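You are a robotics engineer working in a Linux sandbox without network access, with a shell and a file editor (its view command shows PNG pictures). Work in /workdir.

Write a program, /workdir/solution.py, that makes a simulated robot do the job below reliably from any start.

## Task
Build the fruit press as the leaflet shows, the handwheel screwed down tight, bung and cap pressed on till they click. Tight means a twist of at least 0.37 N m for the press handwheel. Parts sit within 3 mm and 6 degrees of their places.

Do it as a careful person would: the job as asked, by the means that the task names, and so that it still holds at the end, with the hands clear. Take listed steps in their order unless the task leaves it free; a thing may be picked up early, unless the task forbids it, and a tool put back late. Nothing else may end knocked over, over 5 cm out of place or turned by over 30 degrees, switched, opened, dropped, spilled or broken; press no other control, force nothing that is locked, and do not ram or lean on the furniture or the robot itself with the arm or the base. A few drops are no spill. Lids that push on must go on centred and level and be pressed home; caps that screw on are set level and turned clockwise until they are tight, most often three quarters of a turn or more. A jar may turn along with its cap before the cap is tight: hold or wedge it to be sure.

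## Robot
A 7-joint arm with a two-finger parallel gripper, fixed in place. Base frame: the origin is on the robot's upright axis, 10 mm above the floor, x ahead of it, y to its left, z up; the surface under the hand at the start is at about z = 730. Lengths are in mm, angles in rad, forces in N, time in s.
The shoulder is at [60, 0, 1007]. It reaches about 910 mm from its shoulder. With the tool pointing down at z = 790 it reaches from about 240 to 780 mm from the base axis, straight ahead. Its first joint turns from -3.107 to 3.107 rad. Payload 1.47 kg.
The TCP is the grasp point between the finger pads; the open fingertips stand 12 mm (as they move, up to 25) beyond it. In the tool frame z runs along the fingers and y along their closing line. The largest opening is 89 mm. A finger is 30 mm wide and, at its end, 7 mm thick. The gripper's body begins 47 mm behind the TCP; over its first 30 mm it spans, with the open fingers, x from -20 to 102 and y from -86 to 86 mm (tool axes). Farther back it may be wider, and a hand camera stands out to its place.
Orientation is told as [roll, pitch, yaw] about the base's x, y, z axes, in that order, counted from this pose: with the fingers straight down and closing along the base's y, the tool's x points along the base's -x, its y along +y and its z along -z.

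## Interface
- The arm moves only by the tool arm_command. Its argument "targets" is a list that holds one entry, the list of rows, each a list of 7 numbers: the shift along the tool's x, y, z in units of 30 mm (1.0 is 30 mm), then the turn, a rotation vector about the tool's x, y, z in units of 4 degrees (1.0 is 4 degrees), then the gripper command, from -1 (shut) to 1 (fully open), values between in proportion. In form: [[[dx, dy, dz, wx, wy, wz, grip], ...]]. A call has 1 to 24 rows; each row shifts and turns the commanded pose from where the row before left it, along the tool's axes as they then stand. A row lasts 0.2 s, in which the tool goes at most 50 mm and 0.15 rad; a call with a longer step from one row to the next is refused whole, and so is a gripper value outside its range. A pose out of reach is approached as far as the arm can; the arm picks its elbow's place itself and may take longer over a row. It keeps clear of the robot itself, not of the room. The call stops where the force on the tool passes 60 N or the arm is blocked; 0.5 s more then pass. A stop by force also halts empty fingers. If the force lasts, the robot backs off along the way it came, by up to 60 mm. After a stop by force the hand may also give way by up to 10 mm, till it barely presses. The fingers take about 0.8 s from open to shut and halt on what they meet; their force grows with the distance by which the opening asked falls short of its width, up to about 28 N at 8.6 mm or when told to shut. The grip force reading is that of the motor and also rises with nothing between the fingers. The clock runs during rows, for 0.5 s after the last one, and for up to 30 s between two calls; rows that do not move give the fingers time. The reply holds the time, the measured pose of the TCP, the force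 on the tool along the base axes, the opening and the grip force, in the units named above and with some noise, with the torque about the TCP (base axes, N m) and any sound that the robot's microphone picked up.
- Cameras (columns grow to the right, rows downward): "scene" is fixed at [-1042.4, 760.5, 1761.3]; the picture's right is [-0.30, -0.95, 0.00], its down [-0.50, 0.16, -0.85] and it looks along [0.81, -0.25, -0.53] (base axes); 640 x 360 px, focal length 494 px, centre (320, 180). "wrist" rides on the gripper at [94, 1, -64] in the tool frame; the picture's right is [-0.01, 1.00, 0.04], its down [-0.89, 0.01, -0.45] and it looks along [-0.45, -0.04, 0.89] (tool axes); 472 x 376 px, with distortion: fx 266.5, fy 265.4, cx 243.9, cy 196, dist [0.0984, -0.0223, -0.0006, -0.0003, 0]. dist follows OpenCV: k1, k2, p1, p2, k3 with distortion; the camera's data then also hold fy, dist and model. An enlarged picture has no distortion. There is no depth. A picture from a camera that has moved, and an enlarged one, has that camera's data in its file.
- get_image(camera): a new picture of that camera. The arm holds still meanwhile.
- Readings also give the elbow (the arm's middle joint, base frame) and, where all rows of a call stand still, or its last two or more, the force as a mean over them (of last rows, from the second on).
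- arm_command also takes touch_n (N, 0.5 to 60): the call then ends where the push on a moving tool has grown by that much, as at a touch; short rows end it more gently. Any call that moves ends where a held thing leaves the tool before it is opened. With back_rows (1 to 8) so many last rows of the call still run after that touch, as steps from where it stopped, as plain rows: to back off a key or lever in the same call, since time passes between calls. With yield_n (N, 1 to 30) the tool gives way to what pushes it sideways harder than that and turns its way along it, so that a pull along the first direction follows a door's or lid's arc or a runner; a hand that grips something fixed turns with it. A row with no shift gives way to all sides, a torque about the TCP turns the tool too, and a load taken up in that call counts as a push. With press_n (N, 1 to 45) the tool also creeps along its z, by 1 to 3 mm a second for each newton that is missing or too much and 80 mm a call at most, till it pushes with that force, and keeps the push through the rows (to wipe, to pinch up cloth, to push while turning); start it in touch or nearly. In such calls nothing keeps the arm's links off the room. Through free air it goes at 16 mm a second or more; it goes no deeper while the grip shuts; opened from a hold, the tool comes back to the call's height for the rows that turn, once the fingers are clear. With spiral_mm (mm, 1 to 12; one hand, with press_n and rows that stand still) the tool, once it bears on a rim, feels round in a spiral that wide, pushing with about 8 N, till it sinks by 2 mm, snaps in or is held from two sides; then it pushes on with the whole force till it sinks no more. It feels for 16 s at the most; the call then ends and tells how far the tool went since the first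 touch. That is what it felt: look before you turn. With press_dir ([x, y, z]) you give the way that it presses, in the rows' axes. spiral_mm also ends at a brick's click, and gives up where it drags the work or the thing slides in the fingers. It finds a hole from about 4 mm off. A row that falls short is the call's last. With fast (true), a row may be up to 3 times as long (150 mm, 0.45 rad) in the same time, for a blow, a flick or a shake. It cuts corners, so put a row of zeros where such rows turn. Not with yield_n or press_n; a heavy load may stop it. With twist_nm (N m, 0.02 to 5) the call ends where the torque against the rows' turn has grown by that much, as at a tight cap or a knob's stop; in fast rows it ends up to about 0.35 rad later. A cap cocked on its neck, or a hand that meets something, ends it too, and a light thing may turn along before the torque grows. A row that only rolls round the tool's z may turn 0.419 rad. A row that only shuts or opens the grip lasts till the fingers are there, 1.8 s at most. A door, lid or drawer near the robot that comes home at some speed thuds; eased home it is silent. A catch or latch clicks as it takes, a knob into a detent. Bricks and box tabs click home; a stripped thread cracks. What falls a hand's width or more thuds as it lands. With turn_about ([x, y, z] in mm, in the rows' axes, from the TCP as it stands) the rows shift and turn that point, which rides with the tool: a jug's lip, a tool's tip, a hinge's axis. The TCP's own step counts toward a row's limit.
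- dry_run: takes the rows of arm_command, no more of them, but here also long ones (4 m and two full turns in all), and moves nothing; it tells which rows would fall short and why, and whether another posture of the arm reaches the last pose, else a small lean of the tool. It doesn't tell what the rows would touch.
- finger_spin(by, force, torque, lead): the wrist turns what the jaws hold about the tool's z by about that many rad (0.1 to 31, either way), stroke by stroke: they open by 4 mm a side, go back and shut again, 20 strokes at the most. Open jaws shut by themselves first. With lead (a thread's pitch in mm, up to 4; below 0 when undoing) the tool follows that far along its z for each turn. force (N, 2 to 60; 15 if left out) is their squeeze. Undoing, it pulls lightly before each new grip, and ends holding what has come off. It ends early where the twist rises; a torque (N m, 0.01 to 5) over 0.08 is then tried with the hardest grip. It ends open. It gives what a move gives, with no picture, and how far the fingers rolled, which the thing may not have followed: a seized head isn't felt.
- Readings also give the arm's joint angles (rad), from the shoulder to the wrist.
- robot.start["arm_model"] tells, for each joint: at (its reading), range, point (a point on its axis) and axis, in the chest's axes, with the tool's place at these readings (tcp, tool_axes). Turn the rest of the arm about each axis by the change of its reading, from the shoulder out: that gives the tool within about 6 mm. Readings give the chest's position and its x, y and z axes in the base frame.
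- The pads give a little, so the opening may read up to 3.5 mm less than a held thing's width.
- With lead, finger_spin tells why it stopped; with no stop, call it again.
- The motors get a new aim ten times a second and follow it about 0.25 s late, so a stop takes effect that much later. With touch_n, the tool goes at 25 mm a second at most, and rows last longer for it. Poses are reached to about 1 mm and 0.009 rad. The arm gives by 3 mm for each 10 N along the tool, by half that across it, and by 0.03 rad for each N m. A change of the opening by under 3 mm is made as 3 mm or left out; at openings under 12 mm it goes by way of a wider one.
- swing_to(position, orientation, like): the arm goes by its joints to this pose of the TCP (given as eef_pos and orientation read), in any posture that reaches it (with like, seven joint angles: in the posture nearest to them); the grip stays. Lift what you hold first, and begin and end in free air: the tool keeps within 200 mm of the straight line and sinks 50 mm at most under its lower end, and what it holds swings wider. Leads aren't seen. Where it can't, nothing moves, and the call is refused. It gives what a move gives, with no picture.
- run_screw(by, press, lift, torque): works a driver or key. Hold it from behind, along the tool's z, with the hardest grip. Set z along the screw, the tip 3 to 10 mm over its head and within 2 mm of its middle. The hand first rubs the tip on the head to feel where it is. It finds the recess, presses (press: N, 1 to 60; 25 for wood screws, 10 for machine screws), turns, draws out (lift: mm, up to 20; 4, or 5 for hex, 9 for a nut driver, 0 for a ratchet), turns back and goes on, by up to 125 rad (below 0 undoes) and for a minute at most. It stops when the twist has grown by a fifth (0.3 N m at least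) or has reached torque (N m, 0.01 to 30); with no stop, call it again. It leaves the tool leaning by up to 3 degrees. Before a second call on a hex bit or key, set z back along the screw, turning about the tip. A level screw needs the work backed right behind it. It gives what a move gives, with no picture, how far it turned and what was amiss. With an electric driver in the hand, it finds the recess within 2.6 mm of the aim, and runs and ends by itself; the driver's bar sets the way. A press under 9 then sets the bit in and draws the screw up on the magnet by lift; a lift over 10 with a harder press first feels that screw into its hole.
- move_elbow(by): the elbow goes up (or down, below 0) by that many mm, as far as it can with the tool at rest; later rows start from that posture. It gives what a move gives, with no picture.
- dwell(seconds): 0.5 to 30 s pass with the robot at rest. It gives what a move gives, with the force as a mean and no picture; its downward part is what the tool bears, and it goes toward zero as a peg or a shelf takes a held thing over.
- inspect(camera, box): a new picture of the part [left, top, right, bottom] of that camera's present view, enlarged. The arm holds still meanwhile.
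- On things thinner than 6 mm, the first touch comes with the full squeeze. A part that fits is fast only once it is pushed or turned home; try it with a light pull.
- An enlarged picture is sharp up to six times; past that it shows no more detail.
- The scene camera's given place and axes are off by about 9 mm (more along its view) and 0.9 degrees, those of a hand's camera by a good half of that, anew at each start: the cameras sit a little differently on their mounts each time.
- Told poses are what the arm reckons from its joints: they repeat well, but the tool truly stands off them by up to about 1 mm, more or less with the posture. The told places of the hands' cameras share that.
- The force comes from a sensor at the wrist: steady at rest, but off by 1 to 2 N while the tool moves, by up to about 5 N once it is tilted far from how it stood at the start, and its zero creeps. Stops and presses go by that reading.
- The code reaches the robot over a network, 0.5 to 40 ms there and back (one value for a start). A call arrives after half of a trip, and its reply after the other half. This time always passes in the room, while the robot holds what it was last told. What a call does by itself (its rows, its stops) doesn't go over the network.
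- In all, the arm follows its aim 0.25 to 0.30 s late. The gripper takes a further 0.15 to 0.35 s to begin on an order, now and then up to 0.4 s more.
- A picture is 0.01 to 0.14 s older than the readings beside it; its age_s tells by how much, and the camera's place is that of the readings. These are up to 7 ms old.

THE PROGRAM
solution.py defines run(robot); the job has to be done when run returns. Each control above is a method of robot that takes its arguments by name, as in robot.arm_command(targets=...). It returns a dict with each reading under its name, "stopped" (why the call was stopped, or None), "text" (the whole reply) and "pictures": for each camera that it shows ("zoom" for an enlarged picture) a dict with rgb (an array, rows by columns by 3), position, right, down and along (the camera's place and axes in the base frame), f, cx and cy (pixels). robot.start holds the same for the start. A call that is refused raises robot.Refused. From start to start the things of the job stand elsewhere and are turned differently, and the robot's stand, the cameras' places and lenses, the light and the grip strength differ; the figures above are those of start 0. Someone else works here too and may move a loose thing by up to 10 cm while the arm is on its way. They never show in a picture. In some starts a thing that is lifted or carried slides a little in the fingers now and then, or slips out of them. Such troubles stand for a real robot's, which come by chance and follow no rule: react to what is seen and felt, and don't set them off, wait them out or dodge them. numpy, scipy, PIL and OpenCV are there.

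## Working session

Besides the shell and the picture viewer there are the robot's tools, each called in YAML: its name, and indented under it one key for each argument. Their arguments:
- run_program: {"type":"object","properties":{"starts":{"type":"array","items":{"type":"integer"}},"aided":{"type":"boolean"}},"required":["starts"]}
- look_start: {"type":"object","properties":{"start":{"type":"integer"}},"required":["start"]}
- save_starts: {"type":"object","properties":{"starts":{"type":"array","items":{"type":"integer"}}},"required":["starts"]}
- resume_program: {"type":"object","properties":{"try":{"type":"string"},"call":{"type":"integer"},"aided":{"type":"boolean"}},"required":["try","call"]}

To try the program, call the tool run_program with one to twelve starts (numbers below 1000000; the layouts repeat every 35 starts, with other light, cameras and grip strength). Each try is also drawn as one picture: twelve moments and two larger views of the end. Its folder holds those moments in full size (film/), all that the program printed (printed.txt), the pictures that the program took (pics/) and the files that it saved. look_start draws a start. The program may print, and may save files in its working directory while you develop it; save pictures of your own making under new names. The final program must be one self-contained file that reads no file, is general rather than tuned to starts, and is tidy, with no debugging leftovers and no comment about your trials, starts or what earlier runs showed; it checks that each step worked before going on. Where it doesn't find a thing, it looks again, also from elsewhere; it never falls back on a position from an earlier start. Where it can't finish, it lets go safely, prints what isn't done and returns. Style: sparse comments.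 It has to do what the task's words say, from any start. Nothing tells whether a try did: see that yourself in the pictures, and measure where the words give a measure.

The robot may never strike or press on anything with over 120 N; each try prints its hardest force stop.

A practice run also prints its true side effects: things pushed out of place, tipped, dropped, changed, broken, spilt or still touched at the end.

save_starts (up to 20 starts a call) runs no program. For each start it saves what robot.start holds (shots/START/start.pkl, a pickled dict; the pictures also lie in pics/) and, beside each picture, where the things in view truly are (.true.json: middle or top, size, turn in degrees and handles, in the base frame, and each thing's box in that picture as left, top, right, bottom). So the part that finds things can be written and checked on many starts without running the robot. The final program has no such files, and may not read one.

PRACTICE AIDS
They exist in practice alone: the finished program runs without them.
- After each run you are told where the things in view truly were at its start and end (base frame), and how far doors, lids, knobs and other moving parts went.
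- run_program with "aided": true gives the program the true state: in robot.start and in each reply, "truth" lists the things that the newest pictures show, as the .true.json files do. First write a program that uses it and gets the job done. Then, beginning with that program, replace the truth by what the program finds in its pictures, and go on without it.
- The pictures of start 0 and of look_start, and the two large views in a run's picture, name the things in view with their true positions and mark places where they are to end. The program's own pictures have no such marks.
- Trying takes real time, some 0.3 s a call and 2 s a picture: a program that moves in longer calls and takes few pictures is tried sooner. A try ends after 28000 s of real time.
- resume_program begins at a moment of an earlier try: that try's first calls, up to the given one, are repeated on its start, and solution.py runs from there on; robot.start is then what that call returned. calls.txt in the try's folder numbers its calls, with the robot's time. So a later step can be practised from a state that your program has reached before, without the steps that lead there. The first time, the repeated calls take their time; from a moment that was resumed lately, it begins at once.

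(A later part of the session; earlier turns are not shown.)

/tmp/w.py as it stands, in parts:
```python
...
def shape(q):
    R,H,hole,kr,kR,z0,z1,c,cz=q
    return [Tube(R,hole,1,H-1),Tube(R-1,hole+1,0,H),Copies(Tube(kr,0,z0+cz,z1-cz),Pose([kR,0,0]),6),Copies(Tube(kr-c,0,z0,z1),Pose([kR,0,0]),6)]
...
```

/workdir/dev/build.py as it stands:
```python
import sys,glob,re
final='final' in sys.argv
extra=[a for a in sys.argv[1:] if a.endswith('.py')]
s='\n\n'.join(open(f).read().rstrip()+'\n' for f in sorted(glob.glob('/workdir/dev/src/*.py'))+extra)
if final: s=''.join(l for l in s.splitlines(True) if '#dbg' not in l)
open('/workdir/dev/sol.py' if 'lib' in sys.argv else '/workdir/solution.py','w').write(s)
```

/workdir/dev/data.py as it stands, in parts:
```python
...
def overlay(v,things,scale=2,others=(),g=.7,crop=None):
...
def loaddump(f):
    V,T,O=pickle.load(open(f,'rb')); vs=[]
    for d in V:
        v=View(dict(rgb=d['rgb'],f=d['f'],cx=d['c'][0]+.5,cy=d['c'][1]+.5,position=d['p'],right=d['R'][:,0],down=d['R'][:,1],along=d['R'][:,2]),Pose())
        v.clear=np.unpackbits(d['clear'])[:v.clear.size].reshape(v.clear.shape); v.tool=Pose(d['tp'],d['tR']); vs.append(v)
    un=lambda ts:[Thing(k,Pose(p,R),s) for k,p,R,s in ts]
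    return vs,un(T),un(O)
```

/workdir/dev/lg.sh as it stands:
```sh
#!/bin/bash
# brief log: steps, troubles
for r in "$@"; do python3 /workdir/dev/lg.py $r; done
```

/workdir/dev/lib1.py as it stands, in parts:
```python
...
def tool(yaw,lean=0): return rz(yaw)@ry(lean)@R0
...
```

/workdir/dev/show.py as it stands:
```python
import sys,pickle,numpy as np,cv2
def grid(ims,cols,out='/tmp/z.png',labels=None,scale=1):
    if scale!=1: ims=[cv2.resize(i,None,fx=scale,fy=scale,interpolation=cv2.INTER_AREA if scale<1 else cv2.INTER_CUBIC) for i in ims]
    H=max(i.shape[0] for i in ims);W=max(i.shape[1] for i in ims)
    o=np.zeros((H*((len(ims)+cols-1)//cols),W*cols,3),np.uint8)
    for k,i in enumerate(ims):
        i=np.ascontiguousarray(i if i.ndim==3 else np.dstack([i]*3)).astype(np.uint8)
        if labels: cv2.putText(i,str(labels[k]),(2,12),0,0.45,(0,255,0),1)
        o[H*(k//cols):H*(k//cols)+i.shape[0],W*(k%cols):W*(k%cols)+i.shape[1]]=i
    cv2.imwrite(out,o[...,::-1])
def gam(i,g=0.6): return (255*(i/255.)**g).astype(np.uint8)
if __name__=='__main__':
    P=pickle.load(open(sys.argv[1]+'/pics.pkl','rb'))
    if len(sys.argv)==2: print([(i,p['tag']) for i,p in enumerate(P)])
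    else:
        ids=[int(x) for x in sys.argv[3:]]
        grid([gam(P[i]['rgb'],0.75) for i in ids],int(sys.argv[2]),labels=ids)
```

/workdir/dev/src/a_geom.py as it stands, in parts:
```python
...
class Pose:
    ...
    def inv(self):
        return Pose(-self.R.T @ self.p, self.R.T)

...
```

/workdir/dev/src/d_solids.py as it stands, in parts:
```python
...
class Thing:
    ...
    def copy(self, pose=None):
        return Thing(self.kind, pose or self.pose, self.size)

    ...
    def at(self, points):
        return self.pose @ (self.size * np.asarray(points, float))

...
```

```bash
cd /workdir && cat dev/src/i_steps.py dev/src/z_dbg.py
```

```text
PARTS = ("full rack", "hoop", "pressing plate", "block", "block", "handwheel", "thrust ring", "bung", "cap", "drain grid")
ORDER = ("bung", "drain grid", *["stave"] * 10, "hoop", "pressing plate", "block", "block", "thrust ring", "handwheel", "cap")
STACK = (49, 109, 129, 149)
PITCH, WHEEL_SEAT, ROLL_LIMIT = 6.0, 157.0, 2.3
TIGHT, WIND_UP = 0.37, 8.5  # N m, and N m per rad once the handwheel bears
PROBES = [radius * heading(2 * np.pi * np.arange(count) / count) for radius, count in ((0, 1), (0, 1), (1.4, 6), (2.8, 12))]


class Builder(Handler):
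    def take_stock(self):
        """Finds every part, and has a closer look at those that show faintly."""
        bench, doubtful = self.bench, []
        edges = self.table_edges(self.size_up_base())
        for kind in PARTS:
            score, thing = bench.spot(kind, edges, RESTS.get(kind, UPRIGHT)[0])
            print(kind, "%.2f" % score, thing.middle)  #dbg
            bench.things.append(thing)
            doubtful += [thing] * bool(score < 1.6 * FOUND)
        for thing in doubtful:
            self.look_for(thing, thing.middle)
        rack, = bench.all("full rack")
        bench.things.remove(rack)
        bench.things.append(Thing("rack", rack.pose, bench.size))
        bench.things += [Thing("stave", Pose(rack.at(slot), rack.pose.R), bench.size) for slot in RACK_SLOTS]
        bench.extent = cv2.convexHull(np.vstack([thing.at(thing.frame)[:, :2] for thing in bench.things]).astype(np.float32))

    def seat(self, height, radius=0.0, angle=0.0):
        base = self.bench.base
        return Pose(base.at(radius * heading(angle) + height * UP), base.pose.R @ yawed(angle))

    def base_shift(self, view):
        """How the base shows in a view against where it is thought to be."""
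        base, seen = self.bench.base, self.bench.base.copy()
        support = fit(seen, [view], freedom(level=1.5, height=0.3, yaw=0.004), (5, 2.5, 1.5), self.others(base))
        print("   base", "%.2f" % support, (seen.pose.p - base.pose.p) @ yawed(self.arm.pose.yaw), "%.2f" % (wrap(seen.pose.yaw - base.pose.yaw) / DEG))  #dbg
        dump("base", [view], [seen], self.others(base))  #dbg
        if support < 0.25:
            raise BaseMoved("the base does not show where it was")
        return seen.pose @ base.pose.inv()

    def find_base_again(self):
        bench, near = self.bench, self.seat(FLOOR).p
        views = [self.camera.zoom(near, 220) for _ in self.standpoints(near, 400, [(1.2, 0.3), (0, 0), (-1.2, 0.3)])]
        bench.move_base(bench.find_base(views, reddest_disc(views, bench.table + 45)).pose @ bench.base.pose.inv())

    def line_up(self, goal, gap):
        """Hovers over a goal on the base, and returns the tool pose for it as the hand camera sees it."""
        self.go(goal @ self.hold.inv() + gap * UP)
        self.check_hold()
        return self.base_shift(self.camera.zoom(self.seat(60).p, 115)) @ goal @ self.hold.inv()

    def engage(self, mouth, depth, force, gap=10):
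        """Feels the held part into, or onto, what begins at the pose mouth."""
        arm = self.arm
        for offsets in PROBES:
            tool = self.line_up(mouth, gap)
            arm.follow([tool + gap * UP, tool + 8 * UP], 14)
            for offset in offsets:
                arm.follow([tool + offset + 3.5 * UP], 5)
                touched = arm.feel(-(3.5 + depth) * UP, force, 1.2)
                print("   probe", offset, touched, (arm.pose.p - tool.p) @ yawed(tool.yaw), arm.force)  #dbg
                if not touched or arm.pose.p[2] < tool.p[2] - 0.6 * depth:
                    return tool
                arm.follow([tool + offset + 3.5 * UP], 8)
        raise Trouble(f"the {self.held.kind} would not go in")

    def lower(self, height, force, beyond=4):
        """Lowers the held part till it bears, and returns how far its foot is above that height."""
        foot = lambda: (self.arm.pose @ self.hold).p[2] - height
        if foot() < 8 or not self.arm.feel(-(foot() - 4) * UP, force):
            self.arm.feel(-(foot() + beyond) * UP, force, 1.5)
        print("   lower %.1f" % foot(), self.arm.force)  #dbg
        return foot()

    def thread(self, thing, seat):
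        """Slides a part down the spindle."""
        top = self.seat(SPINDLE_TOP)
        deepest = {"drain grid": top + -100 * UP, "pressing plate": seat + 6 * UP}.get(thing.kind, seat)
        goal = self.fetch(thing, turned(deepest, 24))
        self.engage(Pose(top.p, goal.R), 6, 5)
        if self.lower(deepest.p[2], 6, 4 * (deepest is seat)) > 5:
            raise Trouble(f"the {thing.kind} does not go down")
        self.let_go(Pose(seat.p, goal.R))

    def set_stave(self, thing, seat):
        goal = self.fetch(thing, turned(seat, 2), [self.bench.base, *self.bench.all("stave")])
        self.engage(goal + (SOCKET_TOP - FLOOR) * thing.size * UP, 7, 8, 88)
        if self.lower(seat.p[2], 5) > 5:
            raise Trouble("the stave does not go down")
        self.let_go(goal)

    def set_hoop(self, thing, seat):
        """Lowers the hoop as far as the inner finger allows; it clings to the staves, so is not lifted again."""
        arm = self.arm
        goal = self.fetch(thing, turned(seat, 20), [self.bench.base, *self.bench.all("stave")])
        tool = self.line_up(Pose(self.seat(STAVE_TOP).p, goal.R), 10)
        arm.follow([tool + 3.5 * UP], 5)
        arm.feel(-(self.fingertip_height() - 1.5) * UP, 10, 1.5)
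        print("   hoop released at %.1f" % self.fingertip_height(), arm.force)  #dbg
        self.let_go(goal, 14)

    def settle_hoop(self, thing, seat):
        self.press_hoop(15)
        self.centre_hoop()
        self.spread_staves()
        for force in (15, 25, 35):
            if self.press_hoop(force) and self.centre_hoop():
                return
        raise Trouble(f"the {thing.kind} does not sit level and centred")

    def fingertip_height(self):
        return (self.arm.pose @ [0, 0, fingertip(0)] - self.seat(STAVE_TOP).p)[2]

    def press_flange(self, point, force):
        """Bears on the hoop with the shut fingers."""
        self.go(pinch(point + 24 * UP, azimuth(point), 0, 0), 0)
        self.arm.feel(-25 * UP, 2, 1.5)
        print("   touch %.1f" % self.fingertip_height(), end="")  #dbg
        self.arm.press(force)

    def press_hoop(self, force):
        """Presses on four sides, and tells whether the hoop is down."""
        centre, heights = self.seat(STAVE_TOP).p, []
        for angle in azimuth(centre) + np.array([0, 2, 1, 3]) * np.pi / 2:
            self.press_flange(centre + 61 * self.bench.size * heading(angle), force)
            self.arm.ease()
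            heights.append(self.fingertip_height())
            self.arm.follow([self.arm.aim + 10 * UP], 4)
        print("   pressed", np.array(heights))  #dbg
        return np.ptp(heights) < 1.5 and np.mean(heights) < 4

    def centre_hoop(self):
        """Nudges the hoop to the middle from outside, and tells whether it is there."""
        arm = self.arm
        for beyond in (1, 1.4, 2, 2.5, 2.5):
            offset, centre = self.hoop_offset()
            if np.linalg.norm(offset) < 1.3:
                return True
            out = unit(offset)
            yaw = azimuth(centre) + wrap(2 * (np.arctan2(out[1], out[0]) - azimuth(centre))) / 2
            start = pinch(centre - 5 * UP + (69 * self.bench.size + 15 + 12) * out, yaw, 0, 0)
            self.go(start + 30 * UP, 0)
            arm.feel(-30 * UP, 3)
            touched = arm.feel(-(12 + beyond) * out, 9, 1.2)
            print("   nudge", touched, arm.force)  #dbg
            arm.follow([start], 4)
        return np.linalg.norm(self.hoop_offset()[0]) < 2.3

    def spread_staves(self):
        """Nudges each stave upright from inside with the fingers' narrow side."""
        arm, centre = self.arm, self.seat(STAVE_TOP).p
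        for side in (-1, 1):
            rolls = wrap(self.bench.base.pose.yaw + np.arange(10) * np.pi / 5 - azimuth(centre))
            for k, yaw in enumerate(azimuth(centre) + np.sort(rolls[np.argsort(abs(rolls))[:5]])[::side]):
                out, axes = side * heading(yaw), hand_axes(yaw, -side * 15 * DEG)
                start = Pose(centre + (52 * self.bench.size - 9) * out - axes @ [side * 15, 0, fingertip(0) - 5], axes)
                if k:
                    arm.follow([start], 8)
                else:
                    self.go(start + 12 * UP, 0)
                    if arm.feel(-12 * UP, 3, 2):
                        raise Trouble("the fingers do not get inside the hoop")
                touched = arm.feel(8 * out, 4, 1.5)
                print("   spread", touched, "%.1f" % ((arm.pose.p - start.p) @ out), arm.force @ yawed(yaw) * [side, side, 1])  #dbg
                arm.follow([start], 4)
            arm.follow([arm.aim + 15 * UP], 6)

    def hoop_offset(self):
        """How far the hoop is from the base's middle, and that middle."""
        for _ in self.standpoints(self.seat(HOOP_SEAT).p, 250, [(0, 0), (1.5, 0), (-1.5, 0)]):
            seat = self.base_shift(self.camera.zoom(self.seat(60).p, 115)) @ self.seat(HOOP_SEAT)
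            hoop, views = Thing("hoop", seat, self.bench.size), [self.camera.zoom(seat.p, 85)]
            support = fit(hoop, views, freedom(level=2, height=0.5, growth=0.01), (8, 4, 1.5))
            print("   hoop %.2f" % support, hoop.pose.p - seat.p)  #dbg
            dump("peek", views, self.bench.all("stave") + [hoop], self.bench.things)  #dbg
            if support > 0.22:
                return (hoop.pose.p - seat.p) * [1, 1, 0], seat.p
        raise Missing("the hoop does not show on the staves")

    def start_fit(self, thing, seat):
        """Sets the bung or the cap on its seat, as far as the pads can push it."""
        arm = self.arm
        goal = self.fetch(thing, turned(seat, 24))
        arm.heard = ""
        tool = self.line_up(goal + 9.5 * thing.size * UP, 10)
        arm.follow([tool + 3.5 * UP], 5)
        arm.feel(-7.5 * UP, 5, 1.2)
        print("   started", arm.pose.p - tool.p, end=" ")  #dbg
        arm.press(15, 10)
        print(arm.pose.p - tool.p, arm.force)  #dbg
        arm.ease()
        self.let_go(tool @ self.hold + (arm.pose.p - tool.p) * UP)

    def press_home(self, thing, seat):
        """Presses on a part's top with the shut fingers until it snaps in."""
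        arm, top = self.arm, thing.at(2 * thing.bounds.middle)
        reliefs = [(cost, self.bench.relief(margin, [thing])) for cost, margin in ((0, 4), (2, 2), (8, 0))]
        pose = min((pinch(top, yaw, 0, 0) for yaw in np.arange(0, 360, 10) * DEG),
                   key=lambda pose: self.awkwardness(pose + -4 * UP, [0], reliefs))
        self.go(pose + 12 * UP, 0)
        if not arm.feel(-22 * UP, 3, 1.5):
            raise Missing(f"the {thing.kind} is not on its seat")
        print("   top %.1f" % ((arm.pose.p[2] - 25.5 - self.bench.base.pose.p[2]) / thing.size), end=" ")  #dbg
        for force in range(15, 50, 5):
            arm.press(force, 6)
            print(force, arm.pose.p - pose.p, end=" ")  #dbg
            if "snap" in arm.heard:
                break
        else:
            arm.feel(-5 * UP, 12, 0.5)
        arm.ease()
        thing.pose += (arm.pose.p - pose.p) * UP
        print("top %.1f" % ((arm.pose.p[2] - 25.5 - self.bench.base.pose.p[2]) / thing.size))  #dbg
        arm.follow([arm.aim + 12 * UP], 4)
        if "snap" not in arm.heard:
            raise (Unseated if thing.pose.p[2] > seat.p[2] + 7 else Trouble)(f"the {thing.kind} does not snap in")

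    def start_wheel(self, thing, seat):
        goal = self.fetch(thing, turned(seat, 24))
        tool = self.engage(Pose(self.seat(SPINDLE_TOP).p, goal.R), 4, 4)
        self.arm.press(3)
        thing.pose = tool @ self.hold + (self.arm.pose.p - tool.p) * UP
        self.turn_wheel(min(1.5, ROLL_LIMIT + 0.5 - self.arm.reply["joint angles"][6]), 0.1, 0.2)
        self.let_go(thing.pose, 14)

    def screw_wheel(self, thing, seat):
        axis = thing.pose.p
        self.feel_wheel(thing)
        self.fetch(thing, [thing.pose])
        thing.pose += (axis - thing.pose.p) * [1, 1, 0]
        try:
            self.regrip_wheel()
            self.screw_down(thing)
            self.tighten_wheel()
        finally:
            self.let_go(thing.pose, 22)

    def feel_wheel(self, wheel):
        """Finds the wheel's height on the spindle by touch."""
        arm, yaw = self.arm, azimuth(wheel.pose.p)
        pose = pinch(wheel.at([0, 0, 18]) + 23 * heading(yaw + np.pi / 2), yaw, 0, 0)
        self.go(pose + 9 * UP, 0)
        if not arm.feel((self.seat(WHEEL_SEAT - 15).p - wheel.pose.p) * UP, 2, 1.5):
            raise Missing("the handwheel is not on the spindle")
        wheel.pose += (arm.pose.p - pose.p) * UP
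        print("   felt", arm.pose.p - pose.p, "%.1f" % ((wheel.pose.p[2] - self.bench.base.pose.p[2]) / wheel.size))  #dbg
        arm.follow([arm.aim + 10 * UP], 4)

    def turn_wheel(self, angle, pace, twist):
        """Turns the held wheel clockwise by pace a row, and tells whether the twist stopped it."""
        arm, wheel = self.arm, self.held
        start, lead = arm.pose, PITCH * wheel.size / (2 * np.pi)
        screwed = lambda a: Pose(wheel.pose.p - lead * a * UP, yawed(-a)) @ Pose(-wheel.pose.p)
        rows = arm.rows([screwed(a) @ arm.aim for a in np.linspace(0, angle, int(angle / pace) + 2)[1:]], 30, 0.145)
        why = arm.send(rows, press_n=2, twist_nm=twist)
        arm.resync_loaded()
        done = angle / 2 + wrap(start.yaw - arm.pose.yaw - angle / 2)
        wheel.pose = screwed(done) @ wheel.pose
        if start.p[2] - arm.pose.p[2] < lead * done - 1.5:
            wheel.pose += UP * (lead * done - start.p[2] + arm.pose.p[2])
        print("   turn %.0f" % (done / DEG), "%.1f" % ((wheel.pose.p[2] - self.bench.base.pose.p[2]) / wheel.size), (arm.pose @ self.hold).p - wheel.pose.p, arm.force, arm.reply["moment"][2])  #dbg
        return bool(why)

    def regrip_wheel(self):
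        """Opens, rolls back by as many knobs as the wrist allows and shuts again."""
        arm, wheel = self.arm, self.held
        grasp = next(grasps(wheel))
        arm.jaws(grasp.width + 22)
        knobs = int((arm.reply["joint angles"][6] + ROLL_LIMIT) / (np.pi / 3))
        first = round(wrap(arm.pose.yaw - (wheel.pose @ grasp.tool).yaw) / (np.pi / 3))
        poses = [wheel.pose @ Pose(R=yawed((first + k) * np.pi / 3)) @ grasp.tool for k in range(knobs + 1)]
        arm.follow(poses)
        arm.follow(poses[-1:])
        self.idle_twist = arm.twist
        arm.jaws(0)
        self.hold = poses[-1].inv() @ wheel.pose
        print("   regrip %.1f" % (arm.width - grasp.width), arm.pose.p - poses[-1].p, arm.force)  #dbg

    def screw_down(self, wheel):
        """Runs the wheel down its thread, the last of the way slowly, until it bears."""
        arm, seat = self.arm, self.seat(WHEEL_SEAT).p[2]
        for _ in range(16):
            if arm.reply["joint angles"][6] > ROLL_LIMIT - 0.7:
                self.regrip_wheel()
            room = ROLL_LIMIT - arm.reply["joint angles"][6]
            free = (wheel.pose.p[2] - seat - 1.5) / (PITCH * wheel.size) * 2 * np.pi
            stiff = self.turn_wheel(min(free, room), 0.14, 0.2) if free > 0.2 else self.turn_wheel(room, 0.02, 0.18)
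            if stiff and free < 2:
                return
        raise Trouble("the handwheel does not run down")

    def tighten_wheel(self):
        """Turns on briskly till the twist holds, bearing down so that the base keeps its grip on the table."""
        arm = self.arm
        for force in (10, 14, 18):
            width, twists = arm.width, [0, 0, 0]
            arm.press(force)
            z = arm.pose.p[2]  #dbg
            for _ in range(8):
                arm.press(force, 1, np.clip((TIGHT + 0.3 - twists[-1]) / WIND_UP, 0.2 * DEG, 3.5 * DEG))
                twists = twists[1:] + [arm.twist - self.idle_twist]
                print("%.2f/%.1f/%.0fN/%.1f" % (twists[-1], arm.width - width, arm.force[2], arm.pose.p[2] - z), end=" ")  #dbg
                if np.median(twists) > TIGHT + 0.13 or arm.width > width + 1.5:
                    break
            print("tight", arm.reply["t"])  #dbg
            arm.ease()
            self.held.pose = Pose(self.held.pose.p, yawed((arm.pose @ self.hold).yaw + (arm.width - width) / 21))
            if np.median(twists) > TIGHT + 0.06:
                return
            self.regrip_wheel()
        raise Trouble("the handwheel does not get tight")

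    def sits_at(self, thing, seat):
        """Looks whether a part that left the fingers has fallen into its place."""
        seen = thing.copy(seat)
        views = [self.camera.zoom(seen.middle, seen.radius + 12) for _ in self.standpoints(seen.middle, 260, [(1.6, 0.25), (-1.6, 0.25)])]
        support = fit(seen, views, freedom(level=1, height=1), (3, 1.5), [other for other in self.others(seen) if other is not thing])
        print("   sits_at %.2f" % support, seen.pose.p - seat.p)  #dbg
        dump("sits", views, [seen], self.others(seen))  #dbg
        return support > 0.35

    def fit_part(self, thing, where, place, finish=None):
        """Places a part and makes it fast, setting about it anew after a mishap."""
        placed, mishap, last_seen = False, None, None
        for _ in range(6):
            try:
                if self.held:
                    self.put_aside()
                if isinstance(mishap, OutOfReach):
                    self.go_neutral()
                if isinstance(mishap, BaseMoved):
                    self.find_base_again()
                seat = self.seat(*where)
                if last_seen is not None:
                    placed = apart(last_seen, seat.p) < 15 and self.sits_at(thing, seat)
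                    if placed:
                        thing.pose = seat
                    else:
                        self.look_for(thing, last_seen)
                    last_seen = None
                if not placed:
                    place(thing, seat)
                    placed = True
                return finish and finish(thing, seat)
            except Trouble as trouble:
                print(f"{thing.kind}: {trouble}")
                mishap = trouble
                if isinstance(trouble, Dropped):
                    self.held, last_seen = None, self.arm.pose @ self.hold @ thing.bounds.middle
                elif isinstance(trouble, Missing):
                    last_seen = thing.middle
                elif isinstance(trouble, Unseated):
                    placed = False
        raise mishap

    def steps(self):
        """For each part in the leaflet's order: the part, its seat, how it is placed and how it is made fast."""
        parts = self.bench.all
        yield parts("bung")[0], (DRAIN_TOP - 9, DRAIN_RADIUS), self.start_fit, self.press_home
        yield parts("drain grid")[0], (FLOOR,), self.thread
        for k, stave in enumerate(parts("stave")):
            yield stave, (FLOOR, SOCKET_RADIUS, k * np.pi / 5), self.set_stave
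        yield parts("hoop")[0], (HOOP_SEAT,), self.set_hoop, self.settle_hoop
        for part, height in zip(parts("pressing plate") + parts("block") + parts("thrust ring"), STACK):
            yield part, (height,), self.thread
        yield parts("handwheel")[0], (SPINDLE_TOP - 8,), self.start_wheel, self.screw_wheel
        yield parts("cap")[0], (SPINDLE_TOP - 10,), self.start_fit, self.press_home

    def stand_clear(self):
        """Puts down whatever is held, and takes the hand up and away."""
        if self.held:
            try:
                self.put_aside()
            except Trouble:
                self.arm.feel(-400 * UP, 3)
                self.let_go(self.arm.pose @ self.hold)
        self.go_neutral()


def run(robot):
    builder, undone = Builder(robot), list(ORDER)
    try:
        builder.take_stock()
        for step in builder.steps():
            print(step[0].kind.split()[-1], builder.arm.reply["t"]); save_state(builder, "s%02d.pkl" % (len(ORDER) - len(undone)))  #dbg
            builder.fit_part(*step)
            undone.pop(0)
    except (Trouble, robot.Refused) as trouble:
        print(f"Stopped: {trouble}. Not fitted: {', '.join(undone)}.")
    final_report(builder)  #dbg
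    try:
        builder.stand_clear()
    except (Trouble, robot.Refused) as trouble:
        print(f"The hand could not be taken clear: {trouble}.")
    print(" " * 2900)  #dbg
import pickle, time, traceback  #dbg
DUMPS = []  #dbg
def dump(tag, views, things, others=()):  #dbg
    pack = lambda ts: [(t.kind, t.pose.p, t.pose.R, t.size) for t in ts]  #dbg
    DUMPS.append(tag); pickle.dump(([dict(rgb=v.rgb, f=v.f, c=v.centre, p=v.camera.p, R=v.camera.R, clear=np.packbits(v.clear), tp=v.tool.p, tR=v.tool.R) for v in views], pack(things), pack(others)), open("d%03d_%s_%s.pkl" % (len(DUMPS), tag, things[0].kind.replace(" ", "")), "wb"))  #dbg
def save_state(b, name):  #dbg
    pickle.dump(([(t.kind, t.pose.p, t.pose.R, t.size) for t in b.bench.things], b.bench.table, b.bench.extent, b.camera.correction.p, b.camera.correction.R, b.camera.lens, b.camera.told_mount.p, b.camera.told_mount.R), open(name, "wb"))  #dbg
def load_state(robot, name):  #dbg
    T, table, extent, cp, cR, lens, mp, mR = pickle.load(open(name, "rb")); robot.start["pictures"] = {"wrist": lens}  #dbg
    b = Builder(robot); B = b.bench; B.things = [Thing(k, Pose(p, R), s) for k, p, R, s in T]; B.base = B.things[0]; B.size = B.base.size; B.table = table; B.extent = extent  #dbg
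    b.camera.correction = Pose(cp, cR); b.camera.told_mount = Pose(mp, mR); b.arm.grip = b.arm.width / 44.5 - 1; return b  #dbg
def final_report(b):  #dbg
    if b.held or not b.bench.base: return  #dbg
    c = b.seat(123).p  #dbg
    try: [dump("end", [b.camera.zoom(c, 110)], b.bench.things) for _ in b.standpoints(c, 300, [(1.6, .4), (0, 0)])]; print("END", b.seat(0).p, b.bench.size, b.bench.base.pose.yaw / DEG)  #dbg
    except Trouble as t: print("report", t)  #dbg
```

```bash
cd /workdir && cat dev/dv.py; cat dev/lg.py; grep -n "hold\|SLID\|lower\|probe\|grip w\|check" runs/048_start1/printed.txt | sed -n 1,60p | cut -c1-170; dev/lg.sh 048_start4 048_start6 048_start16
```

```text
# dv.py run cols scale pattern...
from data import *
ims=[];L=[]
for pat in sys.argv[4:]:
    for f in sorted(glob.glob(f'/workdir/runs/{sys.argv[1]}/d*{pat}*.pkl')):
        V,T,O=loaddump(f)
        for v in V:
            v.rgb=v.rgb.copy(); v.rgb[...,2][v.clear==0]|=64
            ims.append(overlay(v,T,float(sys.argv[3]),O)); L.append(f.split('/')[-1][:-4])
grid(ims,int(sys.argv[2]),labels=L)
import sys,re,numpy as np
r=sys.argv[1].split('/')[-1]; L=[re.sub(' +',' ',l).strip() for l in open(f'/workdir/runs/{r}/printed.txt') if l.strip()]
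out=[]; step=''; low={}; miss=0; sh=0
def flush():
    global miss
    if miss: out.append(f'{step}:{miss}probes'); miss=0
for l in L:
    w=l.split()
    if re.fullmatch(r'\w+ \d+\.\d',l): flush(); step=f'{w[0]}@{float(w[1]):.0f}'; continue
    if w[0] in('check','hold','base') and not l.startswith('base:'):
        s=float(re.search(r'\d\.\d\d',l)[0]); low[w[0]]=min(low.get(w[0],(9,'')),(s,step))
        if w[0]=='hold':
            v=[float(x) for x in re.findall(r'-?\d+\.\d*',l)]
            if np.abs(v[1:4]).max()>3.5 or np.abs(v[4:7]).max()>4: out.append(f'{step} {l[:60]}')
    elif w[0]=='probe': miss+='True' in l
    elif w[0] in('plan','grip','down','lower','spread','nudge','turn','regrip','untwist','cal','find_base','felt','started','dry') or re.search(r'^[a-z ]+ 0\.\d\d \[',l) and not step: pass
    elif re.match(r'hoop 0\.',l): v=[float(x) for x in re.findall(r'-?\d+\.\d*',l)]; out.append('o%.1f'%np.hypot(*v[1:3]))
    elif w[0]=='touch': out.append(l[l.find('pressed')+8:] if 'pressed' in l else l)
    elif l.startswith('hoop released'): out.append('rel'+w[3])
    elif 'torque grew' in l or re.match(r'(eef_pos|orientation|ft_force|moment|width|grasp_force|joint|elbow|chest)',l): pass
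    elif 'heard snap' in l: out.append('snap')
    elif re.search(r'top \d+\.\d$',l): out.append('top'+w[-1])
    elif ' tight ' in l: out.append('T'+','.join(x.split('/')[0] for x in w[:-2]))
    elif l[0]=='[': pass
    else: flush(); out.append(f'\n  {step} {l[:130]}\n ' if w[0]!='END' else 'END '+l[4:l.find(']')+1])
flush(); print('==',r,' '.join(f'{k}{s:.2f}({t})' for k,(s,t) in low.items() if s<.4),' '.join(out).replace('\n  \n','\n'))
18:   check bung 0.63 [-0.4 -0.  -0. ] yaw 1.4 tilt 90.0 s 0.999 twin 0.48
19:   grip w 20.0 of 21.0 [ 0.2  0.2 -0.2] [ 0.  -0.2  0.5]
20:   hold 0.62 foot [-0.5  0.2 -0.5] turn [-0.   0.3  0. ] s 0.993
23:   check bung 0.70 [ 0.8 -1.5  0. ] yaw 0.0 tilt 90.0 s 1.001 twin 0.46
24:   grip w 20.0 of 21.0 [-0.  -0.2 -0.6] [ 0.3 -0.5  0.5]
25:   hold 0.50 foot [-0.8  0.   1.1] turn [ 0.  -1.2 -0. ] s 1.000
28:   check bung 0.60 [ 1.3 -0.3 -0.3] yaw 0.0 tilt 0.0 s 0.995 
29:   grip w 20.0 of 21.0 [-0.1 -0.1 -0.4] [ 0.1 -0.1  0.5]
30:   hold 0.58 foot [-1.1  0.3 -0. ] turn [ 0.  -1.6  0. ] s 0.999
37:   check drain grid 0.66 [ 1.6 -0.3 -0. ] yaw 0.0 tilt 0.0 s 0.999 
38:   grip w 23.6 of 24.2 [-0.1  0.1 -0.3] [-0.1  0.1  0.3]
39:   hold 0.67 foot [0.8 0.2 0.1] turn [0.  0.5 0. ] s 1.005
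41:   probe [0. 0. 0.] False [-0.2 -0.6 -6.1] [ 0.2  0.1 -1.3]
42:   lower 0.3 [ 0.1  0.1 -1.1]
45:   check stave 0.72 [-0.6  0.4 -0. ] yaw 1.0 tilt 0.2 s 0.999 
46:   grip w 10.0 of 10.2 [ 0.  -0.7  0.4] [0.3 0.3 0.1]
47:   hold 0.65 foot [0.7 0.9 0.3] turn [0.2 1.  0.1] s 1.007
49:   probe [0. 0. 0.] False [ 0.2 -0.2 -8.5] [0.4 0.4 0. ]
50:   lower 5.3 [0.4 0.9 0.7]
52:   SLID
53:   hold 0.43 foot [-1.1 -0.7 -6.2] turn [-0.2  0.3 -0.1] s 0.988
56:   check stave 0.63 [ 1.3  1.2 -0.1] yaw 1.2 tilt 0.7 s 0.998 
57:   grip w 10.4 of 10.2 [ 0.4 -0.4  0.1] [0.3 0.4 0.1]
== 048_start4  snap top73.0 
  stave@201 SLID
  stave@275 SLID
  stave@275 hold 0.73 foot [-1.1 0.2 -3.6] turn [0. 1. 0.] s 0.995 
  stave@325 SLID
  stave@349:4probes rel3.8 [2.9 3.2 2.9 3. ] o2.4 o0.6 [3. 3. 3. 3.1] o1.1 
  ring@747 thrust ring: the fingers did not close on the thrust ring
  ring@747 look_for thrust ring ['0.20'] [278. 281. 739.6] [-32.2 49.1 3.7]
  T0.44,0.44,0.74,0.52 handwheel@794:1probes top197.3 END [523.8 243.3 735.8]
== 048_start6 check0.38(hoop@502) snap top73.5 stave@211:1probes 
  stave@266 SLID
  stave@316 SLID
  stave@420 stave: the stave does not go down
  stave@420 SLID
  stave@420 SLID
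  rel3.7 [2.8 2.9 2.9 2.6] o1.9 o0.5 [2.7 2.6 2.8 2.6] o1.0 T0.00,0.62,0.31,0.86 snap top197.2 END [ 518.9 -228.2 740.9]
== 048_start16  snap top72.1 
  stave@237 SLID
  stave@364 SLID
  stave@397 SLID
  stave@397 stave: the stave does not go down
  stave@473 SLID
  rel3.2 [1.2 2.7 2.6 2.4] o3.5 o2.8 o2.6 o2.5 o1.3 o1.9 [3.5 2.4 2.1 2.5] o0.6 T0.31,0.53,0.66 snap top196.3 END [539. -32. 734.9]
```

```bash
cd /workdir && ls runs/048_start1 runs/048_start24; head -c 2500 runs/048_start24/printed.txt
```

```text
runs/048_start1:
calls.txt
d001_look_handwheel.pkl
d002_look_bung.pkl
d003_check_bung.pkl
d004_hold_bung.pkl
d005_check_bung.pkl
d006_hold_bung.pkl
d007_check_bung.pkl
d008_hold_bung.pkl
d009_base_base.pkl
d010_check_draingrid.pkl
d011_hold_draingrid.pkl
d012_base_base.pkl
d013_check_stave.pkl
d014_hold_stave.pkl
d015_base_base.pkl
d016_hold_stave.pkl
d017_check_stave.pkl
d018_look_stave.pkl
d019_end_base.pkl
d020_end_base.pkl
film
film.png
pics
printed.txt
s00.pkl
s01.pkl
s02.pkl
solution.py

runs/048_start24:
calls.txt
d001_look_draingrid.pkl
d002_look_draingrid.pkl
d003_end_base.pkl
d004_end_base.pkl
film
film.png
pics
printed.txt
solution.py
   dry (row 7: joint 1 at its end (1 is at the shoulder); short by 15.0 mm and 0.122 rad; another posture of the arm reaches the last pos
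   untwist [-2.409, -0.623, 1.6, 1.827, -0.019, 1.159, 1.398]
cal 2910 [ -4.2   1.6  -7.8  -0.2 -10.5  16.4 747.8] 0.45
   find_base 0.64
full rack 0.10 [ 591.6 -428.8  796.6]
hoop 0.21 [  87.9 -449.   758.3]
pressing plate 0.24 [ 179.9 -629.6  778.4]
block 0.19 [ -63.9 -423.9  758. ]
block 0.17 [-133.2 -696.5  758. ]
handwheel 0.09 [  65.7 -663.   757. ]
thrust ring 0.17 [ 261.5 -372.7  751.9]
bung 0.11 [ 557.6 -279.3  758.2]
cap 0.18 [ 454.5 -320.8  758. ]
drain grid 0.02 [ 275.9 -653.5  756. ]
   look_for drain grid ['0.01'] [ 447.3 -651.7  756. ] [171.4   1.7   8.2]
   look_for drain grid ['0.01'] [ 279.  -653.6  756. ] [ 3.1 -0.1  8.2]
Stopped: the drain grid cannot be found. Not fitted: bung, drain grid, stave, stave, stave, stave, stave, stave, stave, stave, stave, stave, hoop, pressing plate, block, block, thrust ring, handwheel, cap.
END [ 332.2 -509.   747.8] 1.0192082559220745 77.81994799338801
   untwist [-1.016, -0.127, -0.068, 1.95, -0.012, 1.016, 0.002]
                                                                                                                                                                                                                                                                                                                                                                                                                                                                                                                                                                                                                                                                                                                                                                                                                                                                                                                                                                                                                                                                                                                                                                                                                                                                                                                                                                                                                                   
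```

```bash
cd /workdir && grep -n "hold\|SLID\|lower\|probe\|stave" runs/048_start9/printed.txt | sed -n 5,50p | cut -c1-130; grep -A4 SLID runs/048_start{4,6,16}/printed.txt | grep -v base | cut -d/ -f2- | sed 's/printed.txt//' | cut -c1-120
```

```text
40:   probe [0. 0. 0.] False [ 0.2 -0.2 -6.4] [ 0.5 -0.3  0.7]
41:   lower 0.0 [ 0.5 -0.4  0.5]
42:stave 224.0
44:   check stave 0.69 [-0.3 -0.1  0.4] yaw 1.4 tilt 0.7 s 1.007 
46:   SLID
47:   hold 0.63 foot [2.5 0.7 8.7] turn [0.1 0.1 0. ] s 1.008
49:   probe [0. 0. 0.] True [0.4 0.4 7.7] [ 0.1 -0.4  0.8]
50:   SLID
51:   hold 0.78 foot [ 1.  -0.2  3.4] turn [-0.  -0.3 -0. ] s 1.005
53:   probe [0. 0. 0.] True [1.5 1.3 9.4] [ 0.2 -0.4  0.6]
54:   hold 0.73 foot [ 0.1 -0.8 -0.2] turn [-0.1  0.2  0. ] s 0.996
56:   probe [1.4 0.  0. ] True [ 1.5  0.2 -1.8] [-1.6 -2.1  2.1]
57:   probe [0.7 1.2 0. ] True [ 1.1  0.4 -1.5] [-0.1 -3.4  1.3]
58:   probe [-0.7  1.2  0. ] True [ 0.3  0.2 -1.7] [ 0.  -1.   1.2]
59:   probe [-1.4  0.   0. ] True [ 0.4 -0.8 -1.7] [ 0.3 -0.6  1.4]
60:   probe [-0.7 -1.2  0. ] True [ 1.1 -0.4 -1.6] [ 0.2 -0.2  1.7]
61:   probe [ 0.7 -1.2  0. ] True [ 1.5  0.2 -1.7] [ 0.2 -0.3  0.8]
62:   hold 0.83 foot [0.2 0.  0.2] turn [-0.   0.1 -0. ] s 1.003
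64:   probe [2.8 0.  0. ] True [1.4 2.8 9.1] [ 0.6 -1.2  0.5]
65:   probe [2.4 1.4 0. ] True [ 0.9  1.8 -1.7] [-0.7 -3.   2.4]
66:   probe [1.4 2.4 0. ] True [ 0.2  1.7 -1.7] [ 0.  -0.7  1.3]
67:   probe [0.  2.8 0. ] True [ 0.9  0.6 -1.9] [ 1.1 -3.1  1.4]
68:   probe [-1.4  2.4  0. ] True [-1.4 -0.3 -1.7] [ 0.3 -0.9  1.5]
69:   probe [-2.4  1.4  0. ] True [-0.9 -1.  -1.7] [ 1.1 -0.3  1.4]
70:   probe [-2.8  0.   0. ] True [-0.6 -2.2 -1.6] [ 1.2 -0.1  1.8]
71:   probe [-2.4 -1.4  0. ] True [ 0.6 -2.  -1.6] [2.  1.6 0.7]
72:   probe [-1.4 -2.4  0. ] True [ 1.2 -1.7 -1.8] [-0.3  2.3  1.9]
73:   probe [-0.  -2.8  0. ] True [ 1.1 -0.9 -1.8] [-0.4  1.9  2.5]
74:   probe [ 1.4 -2.4  0. ] True [ 1.6  0.5 -1.8] [-0.6  2.5  2.3]
75:   probe [ 2.4 -1.4  0. ] True [ 1.7  0.9 -1.8] [-1.9  2.2  3.2]
76:stave: the stave would not go in
77:   hold 0.50 foot [-1.5 -0.6  0.3] turn [-0.1 -1.   0. ] s 1.006
80:   check stave 0.59 [-2.2 -1.9  0. ] yaw 0.7 tilt 0.4 s 1.000 
82:   SLID
83:   hold 0.69 foot [1.7 0.4 9.2] turn [0.1 0.1 0. ] s 1.010
85:   probe [0. 0. 0.] True [-0.4  0.4  7. ] [ 0.5 -0.3  0.8]
86:   hold 0.75 foot [ 0.5 -0.4 -0.1] turn [-0.1  0.1 -0. ] s 1.002
88:   probe [0. 0. 0.] True [-0.1  1.   7. ] [ 1.  -0.5  0.9]
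89:   hold 0.75 foot [ 0.1 -0.2  0.1] turn [-0.  0. -0.] s 1.002
91:   probe [1.4 0.  0. ] True [0.6 1.5 7.1] [ 0.7 -0.4  1.3]
92:   probe [0.7 1.2 0. ] True [-0.1  1.6  7.3] [ 0.3 -1.7  3.7]
93:   probe [-0.7  1.2  0. ] True [-0.8 -1.2 -4.5] [ 1.  -3.   1.6]
94:   lower 9.6 [ 0.8 -2.8  1.9]
95:stave: the stave does not go down
96:   hold 0.76 foot [ 0.8  0.5 -0.1] turn [ 0.1  0.4 -0. ] s 0.999
99:   check stave 0.61 [-2.5  1.5 -0.1] yaw 0.7 tilt 0.5 s 0.997 
048_start4/:   SLID
048_start4/-   hold 0.79 foot [-0.8  0.1 -3.2] turn [0.  1.1 0. ] s 0.995
048_start4/-   probe [0. 0. 0.] False [ 0.1 -0.2 -8.3] [-0.1 -0.2  0.1]
048_start4/-   lower -2.0 [-1.1 -0.1  1.9]
--
048_start4/:   SLID
048_start4/-   hold 0.73 foot [-1.1  0.2 -3.6] turn [0. 1. 0.] s 0.995
048_start4/-   probe [0. 0. 0.] False [-0.5 -0.2 -7.6] [-0.6  0.7 -0.4]
048_start4/-   lower -2.4 [-0.6  0.1  2.5]
--
048_start4/:   SLID
048_start4/-   hold 0.80 foot [-0.7  0.2 -3.2] turn [0.  1.2 0. ] s 0.995
048_start4/-   probe [0. 0. 0.] False [-0.2  0.2 -7.8] [-0.1  0.2  0.1]
048_start4/-   lower -2.0 [-0.6 -0.2  2.1]
--
048_start6/:   SLID
048_start6/-   hold 0.74 foot [ 0.  -0.2 -3. ] turn [-0.   1.4 -0. ] s 0.995
048_start6/-   probe [0. 0. 0.] False [-0.3 -0.  -7.1] [ 0.9 -0.1 -0.1]
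048_start6/-   lower -1.8 [-0.1  0.1  4.4]
--
048_start6/:   SLID
048_start6/-   hold 0.61 foot [-0.4  0.5 -2.9] turn [0.1 1.3 0.1] s 0.998
048_start6/-   probe [0. 0. 0.] False [-0.  -0.  -8.1] [0.7 0.1 0.3]
048_start6/-   lower -1.9 [-0.9  0.5  3.8]
--
048_start6/:   SLID
048_start6/-   hold 0.54 foot [-0.9  0.2 -0.8] turn [ 0.1 -1.2  0. ] s 1.000
048_start6/-   down [ 0.4 -0.8  0.5]
048_start6/-   plan 1.2 [ -1.5 540.1 839.4  -1.1  -0.4  -0.2] [ -0.4 543.4 871.3  -0.8  -0.3  -0.3]
048_start6/-   check stave 0.70 [0.1 0.3 0.3] yaw 1.2 tilt 0.9 s 1.005 
--
048_start6/:   SLID
048_start6/-   hold 0.76 foot [-0.1  0.1 -3.1] turn [0.  1.3 0. ] s 0.996
048_start6/-   probe [0. 0. 0.] False [ 0.3  0.  -7.2] [1.2 0.2 0.5]
048_start6/-   lower 3.7 [ 0.4 -0.4  1.4]
--
048_start16/:   SLID
048_start16/-   hold 0.82 foot [-1.  -0.3 -3.4] turn [-0.1  1.1 -0. ] s 0.995
048_start16/-   probe [0. 0. 0.] False [-0.4  0.4 -7.1] [-0.5  0.4 -0.2]
048_start16/-   lower -2.1 [-1.2  0.5  3.5]
--
048_start16/:   SLID
048_start16/-   hold 0.86 foot [-0.3  0.  -3.4] turn [0.  1.2 0. ] s 0.995
048_start16/-   probe [0. 0. 0.] False [-0.   0.3 -7.8] [0.1 0.3 0.5]
048_start16/-   lower -2.2 [-1.1  0.2  4.7]
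--
048_start16/:   SLID
048_start16/-   hold 0.84 foot [-0.7 -0.2 -2.7] turn [-0.1  1.2 -0. ] s 0.996
048_start16/-   probe [0. 0. 0.] False [ 0.4  0.3 -4.1] [-1.5  0.6  5.1]
048_start16/-   lower 9.0 [ 0.2  0.6 -0.1]
--
048_start16/:   SLID
048_start16/-   hold 0.81 foot [-0.6 -0.1 -3.3] turn [-0.   1.2 -0. ] s 0.995
048_start16/-   probe [0. 0. 0.] False [ 0.2 -0.2 -7.5] [ 0.1  0.6 -0.2]
048_start16/-   lower -2.1 [0.5 0.5 0.8]
```

```bash
cd /workdir && ls runs/048_start9 | grep hold; cat dev/data.py
```

```text
d003_hold_bung.pkl
d005_hold_bung.pkl
d007_hold_bung.pkl
d010_hold_draingrid.pkl
d013_hold_stave.pkl
d015_hold_stave.pkl
d017_hold_stave.pkl
d019_hold_stave.pkl
d021_hold_stave.pkl
d023_hold_stave.pkl
d025_hold_stave.pkl
d027_hold_stave.pkl
d029_hold_stave.pkl
d033_hold_stave.pkl
d035_hold_stave.pkl
d037_hold_stave.pkl
d039_hold_stave.pkl
d041_hold_stave.pkl
d043_hold_stave.pkl
d045_hold_stave.pkl
d047_hold_stave.pkl
d049_hold_stave.pkl
import sys,json,glob,pickle,time,os
sys.path.insert(0,'/workdir/dev')
os.system('python3 /workdir/dev/build.py lib')
from sol import *
from show import grid,gam
def loadpic(f):
    p=json.load(open(f[:-4]+'.json')); p['rgb']=cv2.imread(f)[...,::-1].copy(); return p
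def truth(i):
    T={}
    for c in ('scene','wrist'):
        for t in json.load(open(f'/workdir/shots/{i%35}/pics/000_{c}.true.json'))['things']: T[(t['name'],tuple(t['centre']))]=t
    return list(T.values())
def runviews(run,width=89):
    n=int(run.split('start')[-1]); s=pickle.load(open(f'/workdir/shots/{n}/start.pkl','rb'))
    class R: start=s
    cam=HandCamera(Arm(R)); V=[]
    for f in sorted(glob.glob(run+'/pics/*zoom.png')):
        v=View(loadpic(f),Pose()); v.tool=v.told@cam.told_mount.inv(); v.name=f.split('/')[-1][:3]
        for so in finger_solids(width): v.hide(v.tool@so.corners(7))
        V.append(v)
    return V,s
def survey(n):
    run=sorted(glob.glob(f'/workdir/runs/01[5-9]_start{n}'))[-1]; V,s=runviews(run); V=[v for v in V]
    k=sum(1 for v in V if v.f<1.3*s['pictures']['wrist']['f']); wide,zoom,tiles=V[0:2*k:2],V[1:2*k:2],V[2*k:]
    c,_=reddest_disc([View(s['pictures']['scene'],Pose())],785)
    if not os.path.exists(run+'/cal.pkl'):
        co,z=calibrate(wide+tiles,c,740.); pickle.dump((co.p,co.R,z),open(run+'/cal.pkl','wb'))
    p,R,z=pickle.load(open(run+'/cal.pkl','rb'))
    for v in V: v.camera=v.told@Pose(p,R)
    return wide,zoom,tiles,c,z
def mosaic(V,lo,hi,pitch,z):
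    g=level_grid(lo,hi,pitch,z); o=0;n=1e-9
    for v in V:
        t,u=v.sample(g); w=(u/(50+apart(g,v.camera.p))**4*1e8)[...,None]; o=o+t*w; n=n+w
    return gam(np.clip(np.exp(o/n)-20,0,255),.8)
def overlay(v,things,scale=2,others=(),g=.7,crop=None):
    im=cv2.resize(gam(v.rgb,g),None,fx=scale,fy=scale,interpolation=cv2.INTER_CUBIC)
    for t in things:
        p,a=t.outline(v.camera.p,2.0,[o for o in others if o is not t])
        for u in (v.project(p)+.5)*scale-.5:
            x,y=int(round(u[0])),int(round(u[1]))
            if 0<=x<im.shape[1] and 0<=y<im.shape[0]: im[y,x]=(0,255,255)
    if crop:
        u=(v.project(things[0].middle)*scale).astype(int); im=np.pad(im,((crop,crop),(crop,crop),(0,0)))[max(u[1],0):u[1]+2*crop,max(u[0],0):u[0]+2*crop]
    return im
def getbase(n):
    wide,zoom,tiles,c,z=survey(n)
    c,_=reddest_disc(wide,z+45)
    em=EdgeMap(zoom,c-140,c+140,z)
    near=apart(em.grid,c)<25
    sc,b=max((em.candidates(Thing('base',Pose(),s),[0],1,near)[0] for s in np.arange(.9,1.09,.01)),key=lambda f:f[0])
    sc2,b=em.candidates(Thing('base',Pose(),b.size),np.arange(0,360,2)*DEG,1,near)[0]
    b.q=fit(b,zoom,freedom(2,.5,0,.03,.01))
    return wide,zoom,tiles,b,z
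GOOD=[n for n in range(35) if n not in (6,9,16,24,29,34)]
def loadfound(n): return [Thing(k,Pose(p,R),s) for k,p,R,s in pickle.load(open(f'/tmp/found{n}.pkl','rb'))]
def seeing(V,t): return sorted([v for v in V if v.sample(t.at(t.bounds.corners())[None])[1].all()],key=lambda v:apart(v.camera.p,t.middle))
def crop(v,p,r,size=110):
    u=v.project(p); h=v.f*r/np.linalg.norm(p-v.camera.p); k=size/2/h
    return gam(cv2.warpAffine(v.rgb,np.array([[k,0,size/2-k*u[0]],[0,k,size/2-k*u[1]]]),(size,size),flags=cv2.INTER_CUBIC),.7)
def loadbench(n):
    B=Bench.__new__(Bench); B.things=loadfound(n); B.base=B.things[0]; B.size=B.base.size; B.table=B.things[1].pose.p[2]; return B
def loaddump(f):
    V,T,O=pickle.load(open(f,'rb')); vs=[]
    for d in V:
        v=View(dict(rgb=d['rgb'],f=d['f'],cx=d['c'][0]+.5,cy=d['c'][1]+.5,position=d['p'],right=d['R'][:,0],down=d['R'][:,1],along=d['R'][:,2]),Pose())
        v.clear=np.unpackbits(d['clear'])[:v.clear.size].reshape(v.clear.shape); v.tool=Pose(d['tp'],d['tR']); vs.append(v)
    un=lambda ts:[Thing(k,Pose(p,R),s) for k,p,R,s in ts]
    return vs,un(T),un(O)
```

```bash
cd /workdir/dev && python3 dv.py 048_start9 3 0.8 013_hold 017_hold 023_hold; ls ../runs/048_start4 | grep hold_stave
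```

```text
d010_hold_stave.pkl
d013_hold_stave.pkl
d016_hold_stave.pkl
d019_hold_stave.pkl
d022_hold_stave.pkl
d025_hold_stave.pkl
d028_hold_stave.pkl
d031_hold_stave.pkl
d033_hold_stave.pkl
d035_hold_stave.pkl
d038_hold_stave.pkl
d041_hold_stave.pkl
```

View /tmp/z.png

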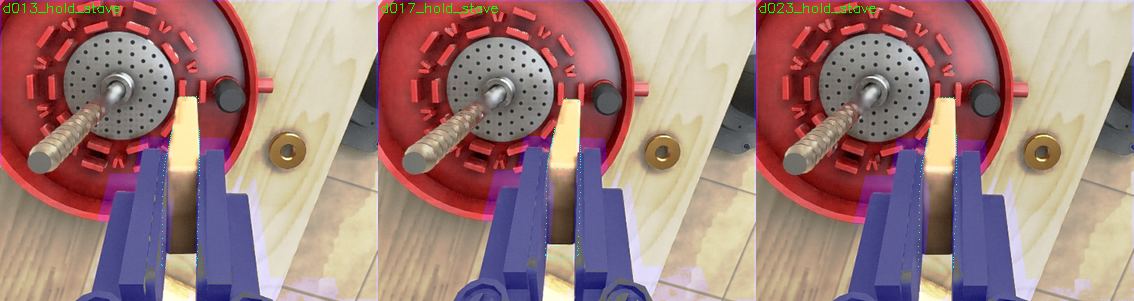

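```bash
cd /workdir/dev && cat > /tmp/t1.py <<'E'
from data import *
ims=[]
for f in ['048_start9/d013_hold_stave','048_start4/d010_hold_stave','048_start4/d013_hold_stave','048_start1/d014_hold_stave','048_start1/d016_hold_stave']:
    V,T,O=loaddump('/workdir/runs/'+f+'.pkl'); v=V[0]
    im=overlay(v,T,2,O); print(im.shape, v.tool.inv()@T[0].at([0,0,90]), v.tool.inv()@T[0].at([0,0,0]))
    h,w=im.shape[:2]; ims.append(im[150:720,w//2-110:w//2+110].copy())
grid(ims,5)
E
PYTHONPATH=. python3 /tmp/t1.py
```

```text
Traceback (most recent call last):
  File "/tmp/t1.py", line 1, in <module>
    from data import *
  File "/workdir/dev/data.py", line 4, in <module>
    from sol import *
  File "/workdir/dev/sol.py", line 11, in <module>
    import cv2
ModuleNotFoundError: No module named 'cv2'
```

View /tmp/z.png

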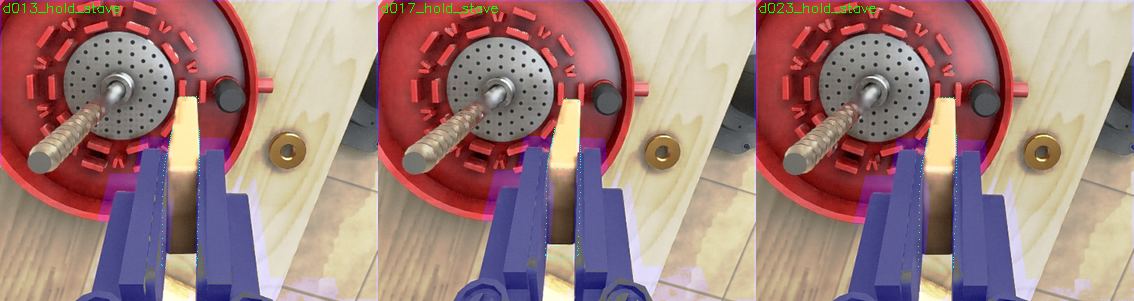

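```bash
cd /workdir/dev && cp /tmp/t1.py t1.py && python3 t1.py
```

```text
(752, 944, 3) [ 7.1 -0.5  4.6] [-31.1  -0.8  86.2]
(752, 944, 3) [-1.6 -0.2 14.8] [-35.4  -0.2  90.6]
(752, 944, 3) [-1.8 -0.3 15.8] [-35.7  -0.4  92.5]
(752, 944, 3) [ 0.9 -0.3 11.1] [-36.8  -0.7  95.9]
(752, 944, 3) [-3.6  0.4 17.8] [-40.1   0.4 101.2]
```

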